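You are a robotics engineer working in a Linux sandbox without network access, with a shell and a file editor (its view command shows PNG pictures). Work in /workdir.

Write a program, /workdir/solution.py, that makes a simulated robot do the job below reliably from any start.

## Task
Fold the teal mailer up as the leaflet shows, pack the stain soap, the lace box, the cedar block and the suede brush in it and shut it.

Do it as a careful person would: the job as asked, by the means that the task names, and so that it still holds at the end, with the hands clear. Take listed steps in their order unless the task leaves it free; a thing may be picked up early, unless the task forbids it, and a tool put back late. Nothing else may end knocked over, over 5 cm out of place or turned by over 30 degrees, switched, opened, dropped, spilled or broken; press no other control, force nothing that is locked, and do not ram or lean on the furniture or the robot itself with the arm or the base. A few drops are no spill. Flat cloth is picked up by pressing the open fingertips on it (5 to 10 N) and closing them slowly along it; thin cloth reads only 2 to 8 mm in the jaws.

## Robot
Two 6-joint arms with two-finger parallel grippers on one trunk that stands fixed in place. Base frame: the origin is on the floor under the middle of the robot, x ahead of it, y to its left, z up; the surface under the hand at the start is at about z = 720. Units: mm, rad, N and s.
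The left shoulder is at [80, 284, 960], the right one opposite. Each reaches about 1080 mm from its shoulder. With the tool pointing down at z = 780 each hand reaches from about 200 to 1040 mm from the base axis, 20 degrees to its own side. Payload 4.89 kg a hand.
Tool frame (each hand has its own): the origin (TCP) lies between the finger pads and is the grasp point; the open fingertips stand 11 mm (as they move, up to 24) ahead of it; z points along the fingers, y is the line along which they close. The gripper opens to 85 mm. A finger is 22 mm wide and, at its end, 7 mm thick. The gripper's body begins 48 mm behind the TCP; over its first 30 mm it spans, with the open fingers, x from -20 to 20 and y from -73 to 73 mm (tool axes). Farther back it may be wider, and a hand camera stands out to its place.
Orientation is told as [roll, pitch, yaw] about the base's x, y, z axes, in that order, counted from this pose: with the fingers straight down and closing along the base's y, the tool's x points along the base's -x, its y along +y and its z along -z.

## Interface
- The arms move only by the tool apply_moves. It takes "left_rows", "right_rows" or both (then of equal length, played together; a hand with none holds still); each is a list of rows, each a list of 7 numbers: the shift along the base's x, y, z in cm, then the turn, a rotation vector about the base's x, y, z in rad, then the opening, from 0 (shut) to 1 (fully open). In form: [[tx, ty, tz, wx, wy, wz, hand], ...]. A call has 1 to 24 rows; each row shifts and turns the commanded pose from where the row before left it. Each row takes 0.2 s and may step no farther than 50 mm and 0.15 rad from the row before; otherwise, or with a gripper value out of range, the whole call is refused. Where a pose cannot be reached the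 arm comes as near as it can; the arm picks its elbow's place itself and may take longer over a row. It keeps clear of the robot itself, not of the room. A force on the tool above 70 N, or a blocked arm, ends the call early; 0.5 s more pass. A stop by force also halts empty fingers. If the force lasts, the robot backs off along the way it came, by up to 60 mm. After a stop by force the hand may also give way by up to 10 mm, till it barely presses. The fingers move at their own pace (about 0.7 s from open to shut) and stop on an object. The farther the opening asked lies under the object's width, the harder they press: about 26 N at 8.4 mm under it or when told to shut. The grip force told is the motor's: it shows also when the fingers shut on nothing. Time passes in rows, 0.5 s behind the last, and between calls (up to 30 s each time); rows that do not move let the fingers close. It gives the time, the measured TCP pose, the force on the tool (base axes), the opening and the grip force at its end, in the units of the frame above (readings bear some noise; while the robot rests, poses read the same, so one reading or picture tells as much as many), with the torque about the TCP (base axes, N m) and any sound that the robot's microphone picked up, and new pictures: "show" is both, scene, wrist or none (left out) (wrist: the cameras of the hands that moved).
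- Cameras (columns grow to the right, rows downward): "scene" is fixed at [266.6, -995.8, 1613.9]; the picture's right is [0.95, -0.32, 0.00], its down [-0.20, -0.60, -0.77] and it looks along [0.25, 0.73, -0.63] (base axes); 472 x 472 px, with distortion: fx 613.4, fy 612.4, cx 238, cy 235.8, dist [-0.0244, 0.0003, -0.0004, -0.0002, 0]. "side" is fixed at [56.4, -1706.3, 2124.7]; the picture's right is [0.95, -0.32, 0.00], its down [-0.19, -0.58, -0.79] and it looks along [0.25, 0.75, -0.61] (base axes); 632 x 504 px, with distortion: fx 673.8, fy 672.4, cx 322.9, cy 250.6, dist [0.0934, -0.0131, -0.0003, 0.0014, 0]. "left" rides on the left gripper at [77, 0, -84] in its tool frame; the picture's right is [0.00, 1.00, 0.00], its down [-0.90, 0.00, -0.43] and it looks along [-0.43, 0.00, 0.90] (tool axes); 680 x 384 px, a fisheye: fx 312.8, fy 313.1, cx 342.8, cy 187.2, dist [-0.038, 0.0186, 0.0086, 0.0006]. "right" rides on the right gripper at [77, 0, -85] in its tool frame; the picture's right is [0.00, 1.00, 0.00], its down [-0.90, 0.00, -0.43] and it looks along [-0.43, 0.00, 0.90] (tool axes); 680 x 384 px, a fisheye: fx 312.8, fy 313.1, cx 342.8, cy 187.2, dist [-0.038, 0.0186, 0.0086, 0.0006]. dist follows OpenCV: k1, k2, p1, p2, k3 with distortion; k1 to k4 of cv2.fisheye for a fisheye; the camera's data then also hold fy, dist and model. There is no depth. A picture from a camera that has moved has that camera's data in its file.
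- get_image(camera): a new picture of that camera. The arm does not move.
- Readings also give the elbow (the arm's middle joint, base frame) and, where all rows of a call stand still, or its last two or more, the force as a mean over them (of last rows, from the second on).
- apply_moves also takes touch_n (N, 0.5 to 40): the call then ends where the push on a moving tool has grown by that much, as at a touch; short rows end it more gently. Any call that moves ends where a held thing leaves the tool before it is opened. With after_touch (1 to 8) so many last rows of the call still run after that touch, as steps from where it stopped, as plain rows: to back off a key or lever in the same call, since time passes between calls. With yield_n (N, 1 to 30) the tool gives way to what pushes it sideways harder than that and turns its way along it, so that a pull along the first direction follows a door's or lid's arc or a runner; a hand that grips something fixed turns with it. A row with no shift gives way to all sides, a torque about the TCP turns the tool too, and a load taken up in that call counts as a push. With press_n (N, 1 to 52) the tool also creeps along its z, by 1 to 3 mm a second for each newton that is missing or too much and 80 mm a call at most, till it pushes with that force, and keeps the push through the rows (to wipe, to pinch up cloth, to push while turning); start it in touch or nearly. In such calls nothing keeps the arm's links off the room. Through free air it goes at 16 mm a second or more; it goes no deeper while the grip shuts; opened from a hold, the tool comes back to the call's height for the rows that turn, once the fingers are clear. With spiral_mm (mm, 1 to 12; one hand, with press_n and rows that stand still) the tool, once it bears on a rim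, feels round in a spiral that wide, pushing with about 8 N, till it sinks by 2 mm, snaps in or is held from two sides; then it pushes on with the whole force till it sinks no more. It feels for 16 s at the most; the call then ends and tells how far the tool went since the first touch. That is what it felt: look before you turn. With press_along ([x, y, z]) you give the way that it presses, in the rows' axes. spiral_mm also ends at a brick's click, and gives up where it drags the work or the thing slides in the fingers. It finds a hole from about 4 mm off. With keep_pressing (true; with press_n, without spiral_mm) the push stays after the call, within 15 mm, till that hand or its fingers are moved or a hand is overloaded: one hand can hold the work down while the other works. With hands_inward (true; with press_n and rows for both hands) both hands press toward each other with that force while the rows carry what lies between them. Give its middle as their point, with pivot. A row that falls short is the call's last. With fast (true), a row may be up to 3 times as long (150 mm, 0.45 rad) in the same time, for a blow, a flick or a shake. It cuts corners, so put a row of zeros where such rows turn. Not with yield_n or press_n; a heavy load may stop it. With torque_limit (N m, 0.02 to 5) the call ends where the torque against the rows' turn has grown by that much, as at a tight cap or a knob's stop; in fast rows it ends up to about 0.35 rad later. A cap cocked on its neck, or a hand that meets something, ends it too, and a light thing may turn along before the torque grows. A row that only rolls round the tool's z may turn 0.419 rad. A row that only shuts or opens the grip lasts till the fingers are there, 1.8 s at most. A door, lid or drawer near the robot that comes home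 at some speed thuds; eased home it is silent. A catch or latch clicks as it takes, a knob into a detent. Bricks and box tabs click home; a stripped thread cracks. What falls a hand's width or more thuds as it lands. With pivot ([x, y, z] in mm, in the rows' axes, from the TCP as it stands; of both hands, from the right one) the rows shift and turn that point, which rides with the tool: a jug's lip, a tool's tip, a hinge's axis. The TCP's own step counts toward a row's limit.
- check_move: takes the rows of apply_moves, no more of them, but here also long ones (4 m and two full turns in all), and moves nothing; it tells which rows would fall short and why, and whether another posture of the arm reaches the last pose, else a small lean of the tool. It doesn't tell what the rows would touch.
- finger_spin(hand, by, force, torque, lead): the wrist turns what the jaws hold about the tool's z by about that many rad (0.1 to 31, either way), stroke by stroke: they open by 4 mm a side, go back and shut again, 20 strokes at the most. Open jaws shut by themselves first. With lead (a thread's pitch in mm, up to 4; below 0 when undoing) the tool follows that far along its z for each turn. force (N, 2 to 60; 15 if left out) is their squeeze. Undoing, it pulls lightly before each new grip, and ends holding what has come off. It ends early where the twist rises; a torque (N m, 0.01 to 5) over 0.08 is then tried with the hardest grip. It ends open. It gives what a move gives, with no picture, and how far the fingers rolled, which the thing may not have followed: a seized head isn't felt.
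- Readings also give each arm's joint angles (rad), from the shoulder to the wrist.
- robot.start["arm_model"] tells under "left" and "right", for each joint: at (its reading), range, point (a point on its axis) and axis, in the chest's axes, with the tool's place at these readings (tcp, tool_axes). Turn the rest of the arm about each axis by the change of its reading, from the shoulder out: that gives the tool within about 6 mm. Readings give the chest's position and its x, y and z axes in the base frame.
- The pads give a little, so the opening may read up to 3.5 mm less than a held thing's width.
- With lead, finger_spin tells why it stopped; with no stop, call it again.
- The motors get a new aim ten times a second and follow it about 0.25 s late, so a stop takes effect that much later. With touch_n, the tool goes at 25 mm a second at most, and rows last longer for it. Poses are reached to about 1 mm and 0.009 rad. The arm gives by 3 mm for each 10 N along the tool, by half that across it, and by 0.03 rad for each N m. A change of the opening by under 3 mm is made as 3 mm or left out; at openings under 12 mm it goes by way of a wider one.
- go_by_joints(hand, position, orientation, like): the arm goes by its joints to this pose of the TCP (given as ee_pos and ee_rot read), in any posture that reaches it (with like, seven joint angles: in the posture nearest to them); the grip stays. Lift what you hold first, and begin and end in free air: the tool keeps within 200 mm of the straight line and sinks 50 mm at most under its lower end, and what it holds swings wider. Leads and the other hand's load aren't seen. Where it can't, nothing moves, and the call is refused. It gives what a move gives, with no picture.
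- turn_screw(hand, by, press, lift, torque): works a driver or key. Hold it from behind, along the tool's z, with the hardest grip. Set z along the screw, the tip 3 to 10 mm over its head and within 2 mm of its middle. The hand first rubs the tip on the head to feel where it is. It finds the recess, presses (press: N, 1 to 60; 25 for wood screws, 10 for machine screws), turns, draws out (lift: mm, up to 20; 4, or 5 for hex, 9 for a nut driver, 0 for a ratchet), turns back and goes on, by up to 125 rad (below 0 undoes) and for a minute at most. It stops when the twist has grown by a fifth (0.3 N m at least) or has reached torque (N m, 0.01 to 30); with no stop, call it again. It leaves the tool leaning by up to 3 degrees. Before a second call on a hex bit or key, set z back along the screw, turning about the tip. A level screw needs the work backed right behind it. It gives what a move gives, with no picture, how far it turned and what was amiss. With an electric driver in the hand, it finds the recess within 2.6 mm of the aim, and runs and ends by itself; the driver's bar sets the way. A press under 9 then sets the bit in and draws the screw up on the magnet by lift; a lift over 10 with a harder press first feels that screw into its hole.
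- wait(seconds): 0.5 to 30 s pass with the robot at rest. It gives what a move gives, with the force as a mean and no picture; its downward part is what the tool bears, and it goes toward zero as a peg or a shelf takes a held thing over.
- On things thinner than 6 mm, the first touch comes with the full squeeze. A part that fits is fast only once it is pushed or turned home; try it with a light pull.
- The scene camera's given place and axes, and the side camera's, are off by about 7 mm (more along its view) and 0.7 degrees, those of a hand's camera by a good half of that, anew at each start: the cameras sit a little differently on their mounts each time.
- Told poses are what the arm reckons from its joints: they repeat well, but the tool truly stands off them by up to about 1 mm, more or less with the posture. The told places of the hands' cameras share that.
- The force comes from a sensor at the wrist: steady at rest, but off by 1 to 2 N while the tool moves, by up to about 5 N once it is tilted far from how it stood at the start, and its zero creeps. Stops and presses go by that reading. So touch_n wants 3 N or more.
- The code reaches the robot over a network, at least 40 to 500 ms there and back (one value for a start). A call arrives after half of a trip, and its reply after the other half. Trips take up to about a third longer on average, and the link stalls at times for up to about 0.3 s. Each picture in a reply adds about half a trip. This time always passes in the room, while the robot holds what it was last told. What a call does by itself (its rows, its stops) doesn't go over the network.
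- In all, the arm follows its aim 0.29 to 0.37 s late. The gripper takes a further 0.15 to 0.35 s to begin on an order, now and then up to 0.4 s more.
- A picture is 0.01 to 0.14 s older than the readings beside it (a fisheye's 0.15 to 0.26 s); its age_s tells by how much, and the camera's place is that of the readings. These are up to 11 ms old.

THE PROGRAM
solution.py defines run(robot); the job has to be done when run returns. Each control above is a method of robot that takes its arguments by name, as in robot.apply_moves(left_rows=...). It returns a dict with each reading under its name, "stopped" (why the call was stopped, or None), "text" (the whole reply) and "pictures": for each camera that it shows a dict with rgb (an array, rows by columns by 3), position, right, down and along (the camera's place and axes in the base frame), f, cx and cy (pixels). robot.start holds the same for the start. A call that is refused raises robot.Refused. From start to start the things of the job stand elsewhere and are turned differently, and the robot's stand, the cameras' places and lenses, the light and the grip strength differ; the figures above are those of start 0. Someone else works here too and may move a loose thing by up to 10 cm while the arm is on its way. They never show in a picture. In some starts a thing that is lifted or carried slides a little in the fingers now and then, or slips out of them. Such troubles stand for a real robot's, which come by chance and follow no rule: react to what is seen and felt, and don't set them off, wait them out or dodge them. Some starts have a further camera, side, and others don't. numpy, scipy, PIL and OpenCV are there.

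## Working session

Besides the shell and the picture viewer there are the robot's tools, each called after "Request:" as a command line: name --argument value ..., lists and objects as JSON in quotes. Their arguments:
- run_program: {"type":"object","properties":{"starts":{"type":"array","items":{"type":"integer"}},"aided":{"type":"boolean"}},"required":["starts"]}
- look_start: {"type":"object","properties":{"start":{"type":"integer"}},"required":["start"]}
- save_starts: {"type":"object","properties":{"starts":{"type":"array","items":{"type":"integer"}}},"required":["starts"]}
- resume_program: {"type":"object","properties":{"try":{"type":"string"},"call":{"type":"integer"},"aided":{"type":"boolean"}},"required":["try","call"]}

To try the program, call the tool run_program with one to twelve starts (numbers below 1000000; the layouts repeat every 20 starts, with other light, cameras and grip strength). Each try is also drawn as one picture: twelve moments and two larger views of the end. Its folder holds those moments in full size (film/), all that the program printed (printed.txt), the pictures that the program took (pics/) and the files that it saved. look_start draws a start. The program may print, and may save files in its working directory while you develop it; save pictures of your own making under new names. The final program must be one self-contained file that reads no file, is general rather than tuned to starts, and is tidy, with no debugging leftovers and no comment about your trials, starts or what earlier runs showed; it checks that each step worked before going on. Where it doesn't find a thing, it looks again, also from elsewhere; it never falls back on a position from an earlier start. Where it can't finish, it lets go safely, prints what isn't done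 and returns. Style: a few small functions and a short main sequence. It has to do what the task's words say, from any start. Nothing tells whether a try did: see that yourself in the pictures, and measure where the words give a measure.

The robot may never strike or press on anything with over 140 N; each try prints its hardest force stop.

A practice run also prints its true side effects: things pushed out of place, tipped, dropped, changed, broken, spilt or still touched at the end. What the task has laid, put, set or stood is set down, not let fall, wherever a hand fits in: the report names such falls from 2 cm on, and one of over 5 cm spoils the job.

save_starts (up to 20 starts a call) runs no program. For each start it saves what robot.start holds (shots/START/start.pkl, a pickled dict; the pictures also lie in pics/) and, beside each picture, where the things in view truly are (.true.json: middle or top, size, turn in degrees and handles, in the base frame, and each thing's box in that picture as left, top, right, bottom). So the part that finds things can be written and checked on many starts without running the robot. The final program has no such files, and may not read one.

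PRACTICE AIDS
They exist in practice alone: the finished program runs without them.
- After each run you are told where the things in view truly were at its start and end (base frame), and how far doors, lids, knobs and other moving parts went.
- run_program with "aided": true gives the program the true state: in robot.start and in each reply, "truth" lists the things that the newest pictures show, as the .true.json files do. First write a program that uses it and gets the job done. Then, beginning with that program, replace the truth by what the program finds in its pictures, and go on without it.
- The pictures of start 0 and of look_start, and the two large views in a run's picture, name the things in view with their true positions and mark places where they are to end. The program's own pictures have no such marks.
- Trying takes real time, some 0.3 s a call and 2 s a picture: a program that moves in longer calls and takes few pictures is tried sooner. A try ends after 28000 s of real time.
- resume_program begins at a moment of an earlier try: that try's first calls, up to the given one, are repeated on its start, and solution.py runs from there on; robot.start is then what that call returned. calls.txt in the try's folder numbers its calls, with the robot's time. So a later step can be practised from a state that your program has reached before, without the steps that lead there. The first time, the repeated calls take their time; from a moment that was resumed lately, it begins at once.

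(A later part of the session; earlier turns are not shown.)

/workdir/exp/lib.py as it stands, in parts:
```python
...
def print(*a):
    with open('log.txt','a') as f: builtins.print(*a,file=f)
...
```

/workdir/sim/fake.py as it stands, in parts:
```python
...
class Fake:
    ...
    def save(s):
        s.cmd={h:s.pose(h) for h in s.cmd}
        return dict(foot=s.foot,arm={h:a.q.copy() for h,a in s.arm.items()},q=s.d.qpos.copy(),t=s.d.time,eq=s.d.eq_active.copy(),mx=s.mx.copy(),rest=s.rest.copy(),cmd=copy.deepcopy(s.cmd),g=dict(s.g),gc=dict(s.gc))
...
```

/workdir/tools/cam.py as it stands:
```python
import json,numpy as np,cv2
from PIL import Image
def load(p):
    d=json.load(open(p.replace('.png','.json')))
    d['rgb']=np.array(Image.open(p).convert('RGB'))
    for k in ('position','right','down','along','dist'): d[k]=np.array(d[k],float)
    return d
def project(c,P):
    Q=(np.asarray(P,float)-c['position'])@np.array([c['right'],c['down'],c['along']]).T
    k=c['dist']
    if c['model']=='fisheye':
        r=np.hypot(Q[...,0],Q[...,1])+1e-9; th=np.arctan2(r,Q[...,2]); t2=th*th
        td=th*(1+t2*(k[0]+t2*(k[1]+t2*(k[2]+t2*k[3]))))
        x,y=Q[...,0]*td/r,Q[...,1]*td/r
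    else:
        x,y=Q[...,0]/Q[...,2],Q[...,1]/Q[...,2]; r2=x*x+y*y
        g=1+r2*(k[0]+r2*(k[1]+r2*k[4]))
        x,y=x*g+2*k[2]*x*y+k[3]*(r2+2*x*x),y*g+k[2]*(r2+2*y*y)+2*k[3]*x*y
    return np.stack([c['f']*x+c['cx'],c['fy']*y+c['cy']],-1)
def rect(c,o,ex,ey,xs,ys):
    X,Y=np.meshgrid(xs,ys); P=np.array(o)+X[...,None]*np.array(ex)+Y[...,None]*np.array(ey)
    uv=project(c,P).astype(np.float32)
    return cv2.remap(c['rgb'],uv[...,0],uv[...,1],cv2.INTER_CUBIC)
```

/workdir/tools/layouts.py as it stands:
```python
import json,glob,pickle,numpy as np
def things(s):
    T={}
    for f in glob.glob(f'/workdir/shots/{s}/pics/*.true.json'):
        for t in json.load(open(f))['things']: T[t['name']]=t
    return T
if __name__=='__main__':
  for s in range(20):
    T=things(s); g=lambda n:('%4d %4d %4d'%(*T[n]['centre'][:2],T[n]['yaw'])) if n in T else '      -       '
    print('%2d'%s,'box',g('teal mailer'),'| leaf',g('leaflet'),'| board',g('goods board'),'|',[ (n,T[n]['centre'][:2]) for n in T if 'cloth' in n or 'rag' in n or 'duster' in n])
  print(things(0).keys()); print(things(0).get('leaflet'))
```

View /workdir/runs/030_start13/film.png

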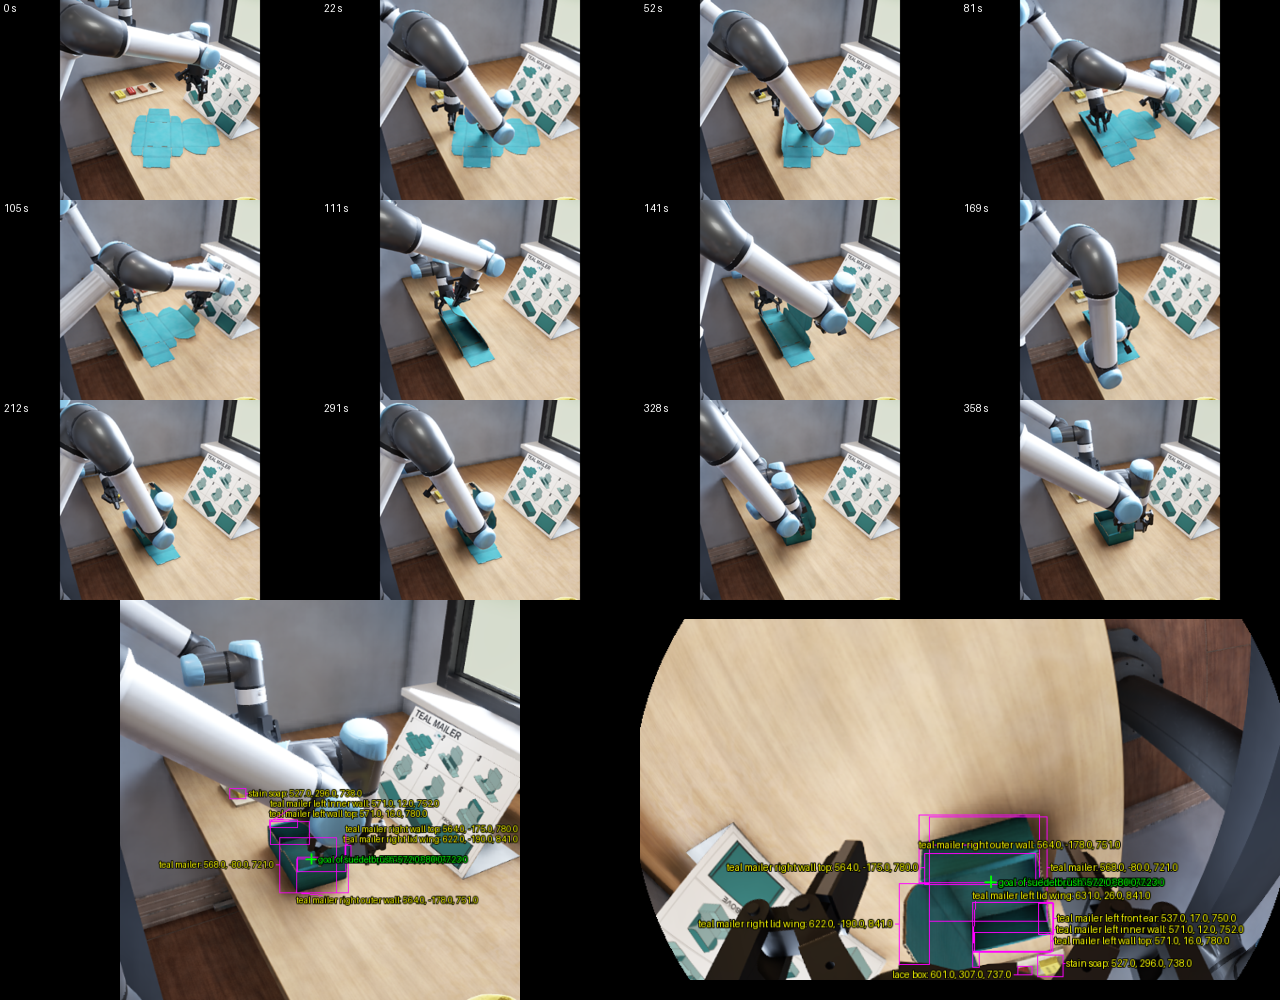

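```bash
cd /workdir && cat sim/fake.py sim/go.py sim/t3.py sim/mk2.py sim/r; ls runs/030_start13/pics | tail -8
```

```text
"""Rough local stand-in for the robot: two floating compliant grippers, card with plastic creases."""
import numpy as np, mujoco, cv2, copy
from arm import Arm
from scipy.spatial.transform import Rotation as Rot
DOWN=np.diag([-1.,1,-1])
def rectp(u0,u1,v0,v1): return [(u0,v0),(u1,v0),(u1,v1),(u0,v1)]
def panels():
    P=[('floor',None,(0,0),None,rectp(-98.2,98.2,-61.5,61.5),0),
       ('front wall','floor',(0,-61.5),(-1,0),rectp(-95,95,-119,-61.5),190),
       ('back wall','floor',(0,61.5),(1,0),rectp(-95,95,61.5,119.7),190),
       ('lid','back wall',(0,119.7),(1,0),rectp(-87,87,119.7,239.3),174),
       ('tuck flap','lid',(0,239.3),(1,0),[(-82,239.3),(82,239.3),(82,272),(77,284),(65,290),(-65,290),(-77,284),(-82,272)],164)]
    for s,n in((1,'right'),(-1,'left')):
        m=lambda L,t=1:[(s*u,t*v) for u,v in L]
        ear=[(95,65.1),(148,65.1),(151,67),(151,102),(127,115),(95,118)]
        P+=[(n+' front ear','front wall',(s*95,-90),(0,-s),m(ear,-1),54),
            (n+' back ear','back wall',(s*95,90),(0,-s),m(ear),54),
            (n+' outer wall','floor',(s*98.3,0),(0,-s),m(rectp(98.3,156.7,-61.5,61.5)),123),
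            (n+' wall top',n+' outer wall',(s*156.7,0),(0,-s),m(rectp(156.7,163.4,-58,58)),116),
            (n+' inner wall',n+' wall top',(s*163.4,0),(0,-s),m([(163.4,-58),(218,-55),(218,55),(163.4,58)]),116),
            (n+' lid wing','lid',(s*87,175),(0,-s),m([(87,122),(97,125),(107,132),(116,142),(124,153),(130,164),(134,172),(134,214),(87,231)]),109)]
    return P
f=lambda *a:' '.join('%.6g'%x for x in a)
def ext(gap):
    y=37-(85-gap)/2; return 11+np.sqrt(57.5**2-y*y)-44
class Refused(Exception): pass
class Fake:
    Refused=Refused
    def __init__(s,pos=(464,-100),yaw=-90,mu_t=.45,mu_f=.6,mu_c=.45,my=.95,seed=0,goods=None,noise=.3):
        s.P=panels(); s.rng=np.random.default_rng(seed); s.noise=noise
        assets=''
        def body(n):
            nonlocal assets
            p=[q for q in s.P if q[0]==n][0]; o=np.array(p[2]); pts=np.array(p[4])-o
            assets+=f'<mesh name="{n}" vertex="{f(*[c for q in pts for z in(-1.5,1.5) for c in(q[0]/1e3,q[1]/1e3,z/1e3)])}"/>'
            if len(pts)==4 and 'inner' not in n:
                g=f'type="box" pos="{f(*pts.mean(0)/1e3,0)}" size="{f(*np.ptp(pts,axis=0)/2e3,.0015)}"'
            else: g=f'type="mesh" mesh="{n}"'
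            if p[1] is None: x=f'<body name="{n}" pos="{f(pos[0]/1e3,pos[1]/1e3,.7215)}" euler="0 0 {yaw}"><freejoint name="box"/>'
            else:
                po=np.array([q for q in s.P if q[0]==p[1]][0][2])
                x=f'<body name="{n}" pos="{f(*(o-po)/1e3,0)}"><joint name="{n}" axis="{f(*p[3],0)}" range="-100 {123 if "inner" in n else 178}" armature="2e-5" damping="{p[5]*2e-5}" stiffness="1" frictionloss="1e-5" solreffriction=".002 1" solimpfriction=".999 .9999 .001"/>'
            x+=f'<geom name="{n}" {g} density="170" friction="{mu_c}" contype="1" conaffinity="7"/>'
            if 'inner' in n: x+=f'<site name="{n}" pos="{f(np.sign(o[0])*.0546,0,0)}"/>'
            if n=='floor': x+='<site name="rs" pos=".0916 0 .0038"/><site name="ls" pos="-.0916 0 .0038"/>'
            return x+''.join(body(q[0]) for q in s.P if q[1]==n)+'</body>'
        card=body('floor'); hands=''; eq=''; act=''
        for h,bit,oth in(('left',2,4),('right',4,2)):
            G=lambda n,a:f'<geom name="{h} {n}" {a} contype="{bit}" conaffinity="{oth|1}" priority="1" friction="{mu_f}" mass="0.001"/>'
            x=f'<body name="{h}" gravcomp="1"><inertial pos="0 0 0" mass="1" diaginertia=".003 .003 .003"/>'
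            for i,a in enumerate(('1 0 0','0 1 0','0 0 1')): x+=f'<joint name="{h}{i}" type="slide" axis="{a}" stiffness="{(5500,5500,3500)[i]}" damping="150"/>'
            x+=f'<joint name="{h}b" type="ball" stiffness="33" damping=".8"/>'
            x+=G('palm','type="box" pos="0 0 -.08" size=".02 .036 .022"')+G('body','type="cylinder" pos="0 0 -.175" size=".038 .095"')
            x+=G('cam','type="box" pos=".0815 0 -.098" size=".0165 .016 .016"')+G('arm','type="box" pos=".05 0 -.117" size=".035 .012 .004"')+G('box2','type="box" pos="-.045 0 -.101" size=".012 .017 .019"')
            x+=G('wrist','type="sphere" pos="0 0 -.242" size=".06"')
            for k,t in(('a',1),('b',-1)):
                x+=f'<body name="{h}{k}" gravcomp="1"><inertial pos="0 0 0" mass=".1" diaginertia="1e-4 1e-4 1e-4"/><joint name="{h}{k}y" type="slide" axis="0 {t} 0" damping="60" range="0 .0427"/><joint name="{h}{k}z" type="slide" axis="0 0 1" stiffness="50000" damping="100"/>'
                x+=G(k+'pad',f'type="box" pos="0 {t*.0035} -.01875" size=".011 .0035 .01875"')
                vs=[(xx,t*y,-z) for xx in(-.0135,.0135) for y,z in((.004,.034),(.009,.034),(.030,.047),(.030,.056),(.004,.049))]
                assets+=f'<mesh name="{h}{k}f" vertex="{f(*np.ravel(vs))}"/>'
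                x+=G(k+'fol',f'type="mesh" mesh="{h}{k}f"')+'</body>'
                x+=G(k+'link','type="box" pos=".001 .001 0" euler="10 0 0" size=".02 .005 .033"')+G(k+'coup','type="box" pos=".001 .001 0" euler="10 0 0" size=".0135 .005 .033"')
                act+=f'<position name="{h}{k}" joint="{h}{k}y" kp="6000" forcerange="-26 26"/>'
            eq+=f'<joint joint1="{h}ay" joint2="{h}by" solref=".004 1" solimp=".99 .999 .001"/>'
            hands+=x+'</body>'
        s.goods=goods or {}
        gx=''.join(f'<body name="{n}" pos="{f(*np.array(p)/1e3)}" euler="0 0 {yw}"><freejoint/><geom name="{n}" type="box" size="{f(*np.array(sz)/2e3)}" mass=".035" friction=".5" contype="1" conaffinity="7"/></body>' for n,(p,yw,sz) in s.goods.items())
        xml=f'''<mujoco><option timestep=".001" integrator="implicitfast" cone="elliptic" impratio="10" noslip_iterations="0"><flag multiccd="enable"/></option>
        <default><geom solref=".004 1" solimp=".98 .999 .0005"/></default><asset>{assets}</asset><worldbody>
        <geom name="table" type="plane" pos="0 0 .72" size="2 2 .1" friction="{mu_t}" contype="1" conaffinity="7"/>{card}{hands}{gx}</worldbody>
        <equality>{eq}<connect name="right" site1="right inner wall" site2="rs" active="false" solref=".01 1"/><connect name="left" site1="left inner wall" site2="ls" active="false" solref=".01 1"/></equality><actuator>{act}</actuator></mujoco>'''
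        s.m=mujoco.MjModel.from_xml_string(xml); s.d=mujoco.MjData(s.m); m=s.m
        s.hn=[p[0] for p in s.P[1:]]; s.hj=np.array([m.joint(n).id for n in s.hn]); s.hq=m.jnt_qposadr[s.hj]
        s.My=np.array([p[5] for p in s.P[1:]])*my*1e-3; s.mx=np.zeros(len(s.hn)); s.rest=np.zeros(len(s.hn))
        s.cmd={'left':(np.array([500,400,1000.]),DOWN.copy()),'right':(np.array([500,-400,1000.]),DOWN.copy())}; s.g={'left':85.,'right':85.}; s.gc=dict(s.g)
        for h in s.cmd:
            s.aim(h,*s.cmd[h]); a=m.joint(h+'0').qposadr[0]; s.d.qpos[a:a+7]=m.qpos_spring[a:a+7]
            for k in 'ab': s.d.joint(h+k+'y').qpos=.0425; s.d.joint(h+k+'z').qpos=.011
        s.arm={h:Arm(h) for h in s.cmd}; s.foot=None; s.near={}
        for h in s.cmd: s.arm[h].ik(*s.cmd[h],60)
        s.hits={}; s.frames=[]; s.tag=''; s.sound=[]; s.fmax=0
        for i in range(10): s.tick()
        s.start=s.reply(None,True)
    def aim(s,h,p,R):
        a=s.m.joint(h+'0').qposadr[0]; s.m.qpos_spring[a:a+3]=p/1e3; s.m.qpos_spring[a+3:a+7]=np.roll(Rot.from_matrix(R).as_quat(),1)
    def gap(s,h): return 1e3*float(s.d.joint(h+'ay').qpos[0]+s.d.joint(h+'by').qpos[0])
    def tick(s):
        m,d=s.m,s.d
        th=np.degrees(d.qpos[s.hq]); s.mx=np.maximum(s.mx,abs(th))
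        rng=np.maximum(10,s.mx*(1-.53*(1-np.exp(-s.mx/28)))*np.minimum(1,s.mx/20)); e=np.maximum(0,th-s.rest)
        s.rest+=np.sign(e)*np.maximum(0,abs(e)-rng)+np.sign(e)*np.maximum(0,abs(e)-.87*rng)*.02/5
        w=np.minimum(1,s.mx/50); k=s.My*(1-.38*w)/np.radians(rng); fr=.19*s.My*w; m.dof_frictionloss[m.jnt_dofadr[s.hj]]=fr+1e-5; m.jnt_stiffness[s.hj]=k; m.qpos_spring[s.hq]=np.radians(s.rest)-fr/k
        for h in s.g:
            s.g[h]+=np.clip(s.gc[h]-s.g[h],-2.4,2.4); gap=np.clip(s.gap(h),0,85); e=ext(gap)
            for k,t in(('a',1),('b',-1)):
                d.actuator(h+k).ctrl=s.g[h]/2e3-(.005 if s.gc[h]<1 and s.g[h]<1 else 0); m.qpos_spring[m.joint(h+k+'z').qposadr[0]]=e/1e3
                for n,A,B in(('link',(gap/2+8,e-44),(13,-77)),('coup',(gap/2+26,e-51),(57+11*gap/85,-62-22*gap/85))):
                    g=m.geom(f'{h} {k}{n}'); A=np.array(A); B=np.array(B); c=(A+B)/2; v=A-B; an=-np.arctan2(t*v[0],v[1])
                    g.pos=[0,t*c[0]/1e3,c[1]/1e3]; g.size[2]=np.hypot(*v)/2e3+.002; g.quat=[np.cos(an/2),np.sin(an/2),0,0]
            if not d.eq_active[m.equality(h).id] and np.linalg.norm(d.site(h+' inner wall').xpos-d.site(h[0]+'s').xpos)<.0025 and d.time>1:
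                d.eq_active[m.equality(h).id]=1; s.sound.append('click, click')
        m.opt.disableflags|=mujoco.mjtDisableBit.mjDSBL_MIDPHASE
        mujoco.mj_step(m,d,20); mujoco.mj_rnePostConstraint(m,d)
        F=np.zeros(6)
        for i in range(d.ncon):
            a,b=m.geom(d.contact[i].geom1).name,m.geom(d.contact[i].geom2).name
            ha,hb=[x.split()[-1] in('palm','body','cam','arm','box2','wrist') or x[-3:] in('fol','ink','oup') for x in(a,b)]
            if ha or hb or (a.endswith('pad') and b.endswith('pad')):
                mujoco.mj_contactForce(m,d,i,F)
                if F[0]>.05: k=(s.tag,a,b); s.hits[k]=max(s.hits.get(k,0),round(F[0],1))
    def check(s):
        def low(k,v,lim):
            if v<lim: s.near[(s.tag,k)]=min(s.near.get((s.tag,k),1e9),round(float(v),1))
        S={}
        card=np.vstack([np.c_[(np.array(p[4])[:,None]*(1-k)+np.roll(p[4],1,0)[:,None]*k).reshape(-1,2)-p[2],np.zeros(len(p[4])*4)]@s.d.body(p[0]).xmat.reshape(3,3).T+s.d.body(p[0]).xpos*1e3 for p in s.P if 'lid' in p[0] or 'tuck' in p[0] for k in[np.arange(4)[:,None]/4]])
        for h,a in s.arm.items():
            e=a.ik(*s.cmd[h]); low(h+' REACH',-e,-1); low(h+' elbow',np.degrees(a.q[2]),20); low(h+' j6',175-abs(np.degrees(a.q[5])),10); low(h+' j5',90-abs(np.degrees(a.q[4])-90),15)
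            S[h]=q=a.spheres(); low(h+' arm-card',(np.linalg.norm(q[:,None,:3]-card,axis=2)-q[:,3:]).min(),15); low(h+' arm-table',(q[:,2]-720-q[:,3]).min(),20)
            p,R=s.cmd[h]; q=np.vstack([q,[[*(p+R@c),r] for c,r in(((0,0,10),14),((0,40,-65),30),((0,-40,-65),30),((82,0,-98),25),((0,0,-130),40))]])
            w=p-242*R[:,2]; low(h+" BODY r",np.hypot(w[0]-60,abs(w[1])-420)+max(0,w[2]-990)*.5,290); low(h+" BODY x",min((p+R@[a,b,c])[0] for a in(-20,20) for b in(-73,73) for c in(-78,-48))+max(0,p[2]-780),165); low(h+" WALL",440-w[1],0)
            if s.foot:
                d=np.c_[q[:,0]-s.foot,q[:,2]-720]; ax=np.array([np.sin(.576),np.cos(.576)]); low(h+' leaflet',(np.linalg.norm(d-np.clip(d@ax,0,316)[:,None]*ax,axis=1)-q[:,3]).min(),15)
        low('arm-arm',(np.linalg.norm(S['left'][:,None,:3]-S['right'][:,:3],axis=2)-84).min(),25)
    def force(s,h): return sum(s.d.cfrc_ext[s.m.body(h+k).id][3:] for k in('','a','b')).copy()
    def pose(s,h): b=s.d.body(h); return b.xpos*1e3,b.xmat.reshape(3,3).copy()
    def truth(s):
        b=s.d.body('floor'); R=b.xmat.reshape(3,3)
        T=[dict(name='teal mailer',centre=list(b.xpos*1e3),yaw=np.degrees(np.arctan2(R[1,0],R[0,0])),tilt=np.degrees(np.arccos(min(1,R[2,2]))))]
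        T+=[dict(name='teal mailer '+n,now=np.degrees(s.d.qpos[q])) for n,q in zip(s.hn,s.hq)]
        for n,g in s.goods.items():
            b=s.d.body(n); R=b.xmat.reshape(3,3); T.append(dict(name=n,centre=list(b.xpos*1e3),yaw=np.degrees(np.arctan2(R[1,0],R[0,0])),size=g[2]))
        return T
    def reply(s,stopped,pics):
        r=dict(time=s.d.time,stopped=stopped,text=' '.join(s.sound),pictures={c:None for c in('left','right','scene','side')},truth=s.truth()); s.sound=[]
        for h in s.cmd:
            p,R=s.pose(h); r[h+'_ee_pos']=list(p); r[h+'_ee_rot']=list(Rot.from_matrix(R@DOWN).as_euler('xyz'))
            r[h+'_contact_force']=list(s.force(h)); r[h+'_finger_gap']=s.gap(h)
        return r
    def apply_moves(s,left_rows=None,right_rows=None,touch_n=None,show=None):
        rows={h:r for h,r in(('left',left_rows),('right',right_rows)) if r}; N=len(next(iter(rows.values()))); assert N<=24
        F0={h:s.force(h) for h in rows}; stopped=None; off={h:s.rng.normal(size=3)*s.noise for h in rows}
        for i in range(N):
            n=10; base=dict(s.cmd)
            for h,r in rows.items():
                assert np.linalg.norm(r[i][:3])<=5 and np.linalg.norm(r[i][3:6])<=.15; s.gc[h]=85*r[i][6]
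                if touch_n: n=max(n,int(np.linalg.norm(r[i][:3])*10/.5))
            for k in range(1,n+1):
                for h,r in rows.items():
                    s.cmd[h]=(base[h][0]+np.array(r[i][:3])*10*k/n,Rot.from_rotvec(np.array(r[i][3:6])*k/n).as_matrix()@base[h][1])
                    s.aim(h,s.cmd[h][0]+off[h],s.cmd[h][1])
                s.tick()
                for h in rows:
                    F=s.force(h); s.fmax=max(s.fmax,np.linalg.norm(F))
                    if touch_n and np.linalg.norm(F-F0[h])>touch_n: stopped='touch, as was asked'
                    if np.linalg.norm(F)>70: stopped='force'
                if stopped: break
            s.check()
            if stopped: break
            if not any(any(r[i][:6]) for r in rows.values()):
                while any(abs(s.g[h]-s.gc[h])>.1 for h in s.g): s.tick()
        if stopped:
            for h in s.cmd: s.cmd[h]=s.pose(h); s.aim(h,*s.cmd[h])
        for k in range(25): s.tick()
        return s.reply(stopped,show)
    def wait(s,seconds):
        for k in range(int(seconds*50)): s.tick()
        return s.reply(None,0)
    def get_image(s,camera): return s.reply(None,1)
    def save(s):
        s.cmd={h:s.pose(h) for h in s.cmd}
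        return dict(foot=s.foot,arm={h:a.q.copy() for h,a in s.arm.items()},q=s.d.qpos.copy(),t=s.d.time,eq=s.d.eq_active.copy(),mx=s.mx.copy(),rest=s.rest.copy(),cmd=copy.deepcopy(s.cmd),g=dict(s.g),gc=dict(s.gc))
    def load(s,S):
        s.d.qpos[:]=S['q']; s.d.time=S['t']; s.d.eq_active[:]=S['eq']; s.mx=S['mx'].copy(); s.rest=S['rest'].copy(); s.cmd=copy.deepcopy(S['cmd']); s.g=dict(S['g']); s.gc=dict(S['gc'])
        for h in s.cmd: s.aim(h,*s.cmd[h]); s.arm[h].q=S['arm'][h].copy()
        s.foot=S['foot']; s.tick(); s.start=s.reply(None,1)
    def snap(s,label='',az=0,el=0,at=(0,0,90),sc=1.1,size=(400,330)):
        """az 0: looking along +v; az 90: from the right, looking along -u"""
        m,d=s.m,s.d; b=d.body('floor'); B=Rot.from_euler('z',np.arctan2(b.xmat[3],b.xmat[0])).as_matrix(); o=np.r_[b.xpos[:2]*1e3,720]
        V=Rot.from_euler('XZ',[el,-az],degrees=True).as_matrix(); im=np.full((size[1],size[0],3),255,np.uint8); L=[]
        for i in range(1,m.ngeom):
            t=m.geom_type[i]; z=m.geom_size[i]
            if t==7: k=m.geom_dataid[i]; v=m.mesh_vert[m.mesh_vertadr[k]:m.mesh_vertadr[k]+m.mesh_vertnum[k]]
            elif t==6: v=np.array([[a,b_,c] for a in(-1,1) for b_ in(-1,1) for c in(-1,1)])*z
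            elif t==5: v=np.array([[z[0]*np.cos(a),z[0]*np.sin(a),c*z[1]] for a in np.arange(12)*np.pi/6 for c in(-1,1)])
            else: v=np.array([[np.cos(a)*np.cos(c),np.sin(a)*np.cos(c),np.sin(c)] for a in np.arange(12)*np.pi/6 for c in np.arange(-3,4)*np.pi/6])*z[0]
            q=(((v@d.geom_xmat[i].reshape(3,3).T+d.geom_xpos[i])*1e3-o)@B-at)@V.T; n=m.geom(i).name
            col=(170,150,20) if n in s.hn or n=='floor' else (0,140,220) if n in s.goods else (60,60,220) if n.startswith('right') else (70,70,70)
            L.append((-q[:,1].mean(),cv2.convexHull((np.c_[size[0]/2+q[:,0]*sc,size[1]/2-q[:,2]*sc]*8).astype(np.int32)),col))
        for _,hull,col in sorted(L,key=lambda x:x[0]):
            ov=im.copy(); cv2.fillConvexPoly(ov,hull,col,cv2.LINE_AA,3); im=cv2.addWeighted(ov,.25,im,.75,0); cv2.polylines(im,[hull],True,col,1,cv2.LINE_AA,3)
        cv2.putText(im,label,(3,13),0,.45,(0,0,0)); cv2.rectangle(im,(0,0),size,(0,0,0)); s.frames.append(im)
    def film(s,path,nc=4):
        F=s.frames+[np.zeros_like(s.frames[0])]*(-len(s.frames)%nc)
        cv2.imwrite(path,np.vstack([np.hstack(F[i:i+nc]) for i in range(0,len(F),nc)]))
import sys,pickle,os; sys.path.insert(0,'/workdir/sim')
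from fake import Fake
def setup(load=None,views={},**kw):
    G={}
    exec(''.join(open(f'/workdir/src/{n}.py').read() for n in('motion','job','dev')),G); G['LOCAL']=True; G['VIEWS']=views
    r=Fake(**kw)
    if load: r.load(pickle.load(open(f'/workdir/sim/{load}.pkl','rb')))
    j=G['Job'](r); G['see'](j); return G,r,j
def finish(r,save=None,nc=4):
    if save: pickle.dump(r.save(),open(f'/workdir/sim/{save}.pkl','wb'))
    for k,v in r.hits.items(): print('  HIT',k,v)
    for k,v in r.near.items(): print('  NEAR',k,v)
    if r.frames: r.film('/workdir/out/m.png',nc)
from go import *
G,r,j=setup('s2',views={k:[(0,0,(-70,0,80),1.2),(90,0,(0,0,80),1.2)] for k in('roll','palm')})
try: j.side_wall(-1); j.side_wall(1)
finally: finish(r,'s3',4)
from go import *
import numpy as np
G,r,j=setup(pos=(480,-80)); r.foot=480+300
A={'front wall':(79,135),'back wall':(79,136),'lid':(5,15),'tuck flap':(25,55)}
for s in('left','right'):
    for e in('front','back'): A[f'{s} {e} ear']=(89,157)
for n,(a,mx) in A.items():
    i=r.hn.index(n); r.d.qpos[r.hq[i]]=np.radians(a); r.rest[i]=a; r.mx[i]=mx
for i in range(50): r.tick()
h=j.hands; h.move({s:[j.rest(s)] for s in(-1,1)}); G['dbg'](j,'x'); finish(r,'s2')
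#!/bin/bash
cd /workdir/sim; python3 "$@" 2>&1 | grep -v -E '^\s+(File|~|\^)|Traceback' | if [ -z "$F" ]; then sed 's/|l.*|box/|/; s/ tilt 0//'; else sed 's/ tilt 0//'; fi | cut -c1-200
228_scene.json
228_scene.png
231_scene.json
231_scene.png
232_left.json
232_left.png
233_right.json
233_right.png
```

```bash
cd /workdir && ls out | head -50; python3 - <<'E'
import sys; sys.path.insert(0,'tools')
from layouts import things
T=things(0)
for k,t in T.items():
    print({a:b for a,b in t.items() if a not in('box',)})
E
```

```text
a.png
all_left_0.png
all_left_1.png
all_right_0.png
all_right_1.png
all_scene_0.png
all_scene_1.png
m.png
m2.png
{'name': 'teal mailer', 'centre': [518.0, -115.0, 721.0], 'size': [196.0, 123.0, 3.0], 'yaw': -133.0, 'tilt': 0, 'foot_top_z': [720.0, 723.0]}
{'name': 'stain soap', 'centre': [448.0, 165.0, 738.0], 'size': [72.0, 42.0, 18.0], 'yaw': -85.0, 'tilt': 0, 'foot_top_z': [729.0, 747.0]}
{'name': 'teal mailer inside', 'top': [521.0, -118.0, 723.0], 'size': [152.0, 96.0], 'yaw': -133.0}
{'name': 'lace box', 'centre': [522.0, 176.0, 737.0], 'size': [70.0, 40.0, 17.0], 'yaw': -91.0, 'tilt': 0, 'foot_top_z': [729.0, 746.0]}
{'name': 'cedar block', 'centre': [596.0, 170.0, 737.0], 'size': [70.0, 40.0, 17.0], 'yaw': -85.0, 'tilt': 0, 'foot_top_z': [729.0, 746.0]}
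{'name': 'suede brush', 'centre': [670.0, 180.0, 737.0], 'size': [75.0, 30.0, 17.0], 'yaw': -91.0, 'tilt': 0, 'foot_top_z': [729.0, 746.0]}
{'name': 'goods board', 'centre': [559.0, 173.0, 724.0], 'size': [140.0, 300.0, 9.0], 'yaw': -88.0, 'tilt': 0, 'foot_top_z': [720.0, 729.0]}
{'name': 'teal mailer back wall', 'centre': [585.0, -176.0, 721.0], 'moves': 'turns', 'axis': [-0.68, -0.74, 0.0], 'pivot': [564.0, -157.0, 721.0], 'now': -0.0, 'shut_open': [90.0, 0.0]}
{'name': 'teal mailer lid', 'centre': [650.0, -236.0, 721.0], 'moves': 'turns', 'axis': [-0.68, -0.74, 0.0], 'pivot': [606.0, -196.0, 721.0], 'now': 0.0, 'shut_open': [90.0, 0.0]}
{'name': 'teal mailer left lid wing', 'centre': [725.0, -157.0, 721.0], 'handles': [[748.0, -152.0, 721.0]], 'moves': 'turns', 'axis': [0.74, -0.68, 0.0], 'pivot': [708.0, -171.0, 721.0], 'now': 0.0, 'shut_open': [90.0, 0.0]}
{'name': 'teal mailer left back ear', 'centre': [667.0, -85.0, 721.0], 'handles': [[679.0, -66.0, 721.0]], 'moves': 'turns', 'axis': [0.74, -0.68, 0.0], 'pivot': [650.0, -107.0, 721.0], 'now': 0.0, 'shut_open': [90.0, 0.0]}
{'name': 'teal mailer tuck flap', 'centre': [713.0, -294.0, 721.0], 'handles': [[726.0, -306.0, 721.0]], 'moves': 'turns', 'axis': [-0.68, -0.74, 0.0], 'pivot': [694.0, -277.0, 721.0], 'now': -0.0, 'shut_open': [90.0, 0.0]}
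{'name': 'teal mailer right lid wing', 'centre': [578.0, -317.0, 721.0], 'handles': [[575.0, -341.0, 721.0]], 'moves': 'turns', 'axis': [-0.74, 0.68, 0.0], 'pivot': [590.0, -299.0, 721.0], 'now': 0.0, 'shut_open': [90.0, 0.0]}
{'name': 'teal mailer left outer wall', 'centre': [605.0, -21.0, 721.0], 'moves': 'turns', 'axis': [0.74, -0.68, 0.0], 'pivot': [585.0, -43.0, 721.0], 'now': 0.0, 'shut_open': [90.0, 0.0]}
{'name': 'teal mailer right back ear', 'centre': [501.0, -265.0, 721.0], 'handles': [[483.0, -279.0, 721.0]], 'moves': 'turns', 'axis': [-0.74, 0.68, 0.0], 'pivot': [521.0, -247.0, 721.0], 'now': 0.0, 'shut_open': [90.0, 0.0]}
{'name': 'leaflet', 'centre': [917.0, -106.0, 853.0], 'size': [420.0, 193.0, 265.0], 'yaw': -78.0, 'tilt': 0, 'foot_top_z': [720.0, 985.0]}
```

```bash
cd /workdir && ls pics | head; python3 - <<'E'
import sys,glob; sys.path.insert(0,'tools')
from cam import *
from layouts import things
from scipy.spatial.transform import Rotation as R
# find closest view of leaflet
best=[]
for s in range(20):
    T=things(s)
    if 'leaflet' not in T: continue
    L=T['leaflet']; c0=np.array(L['centre'])
    for cam in('left','right','scene'):
        c=load(f'shots/{s}/pics/000_{cam}.png')
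        uv=project(c,c0); d=np.linalg.norm(c0-c['position'])
        best.append((c['f']/d,s,cam,uv.round(),L['yaw']))
best.sort(key=lambda x:-x[0]); print(best[:8])
E
ls runs/00[2-6]*/pics | head -40
```

```text
[(np.float64(1.3155955981451273), 2, 'right', array([415., 244.]), -103.0), (np.float64(0.9949277003308222), 9, 'right', array([453., 319.]), -82.0), (np.float64(0.910018789084376), 1, 'right', array([285., 308.]), -92.0), (np.float64(0.8957778290409335), 14, 'right', array([338., 345.]), -89.0), (np.float64(0.8105462080787993), 10, 'right', array([311., 334.]), -88.0), (np.float64(0.79946140611096), 13, 'right', array([431., 365.]), -88.0), (np.float64(0.7670781396370909), 18, 'right', array([304., 314.]), -90.0), (np.float64(0.7555809262832053), 12, 'right', array([298., 330.]), -88.0)]
runs/002_start6/pics:
000_left.json
000_left.png
000_right.json
000_right.png
000_scene.json
000_scene.png
000_side.json
000_side.png
001_right.json
001_right.png
002_right.json
002_right.png
003_right.json
003_right.png
004_right.json
004_right.png
006_right.json
006_right.png
007_right.json
007_right.png
008_right.json
008_right.png
009_right.json
009_right.png
011_right.json
011_right.png
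012_right.json
012_right.png
013_right.json
013_right.png
015_right.json
015_right.png
016_right.json
016_right.png
017_right.json
017_right.png
018_right.json
018_right.png
```

```bash
cd /workdir && python3 - <<'E'
import sys,glob; sys.path.insert(0,'tools')
from cam import *
from layouts import things
ims=[]
for s,cam in((13,'scene'),(2,'right')):
    T=things(s); L=T['leaflet']; c=load(f'shots/{s}/pics/000_{cam}.png'); y=np.radians(L['yaw'])
    ex=np.array([np.cos(y),np.sin(y),0]); back=np.array([-np.sin(y),np.cos(y),0])
    up=back*np.sin(.576)+np.array([0,0,np.cos(.576)])
    o=np.array([*L['centre'][:2],720])-96*back
    ims.append(rect(c,o,ex,up,np.arange(-230,230,.7),np.arange(330,-10,-.7)))
Image.fromarray(np.hstack(ims)).save('out/a.png')
E
```

```text
(no output)
```

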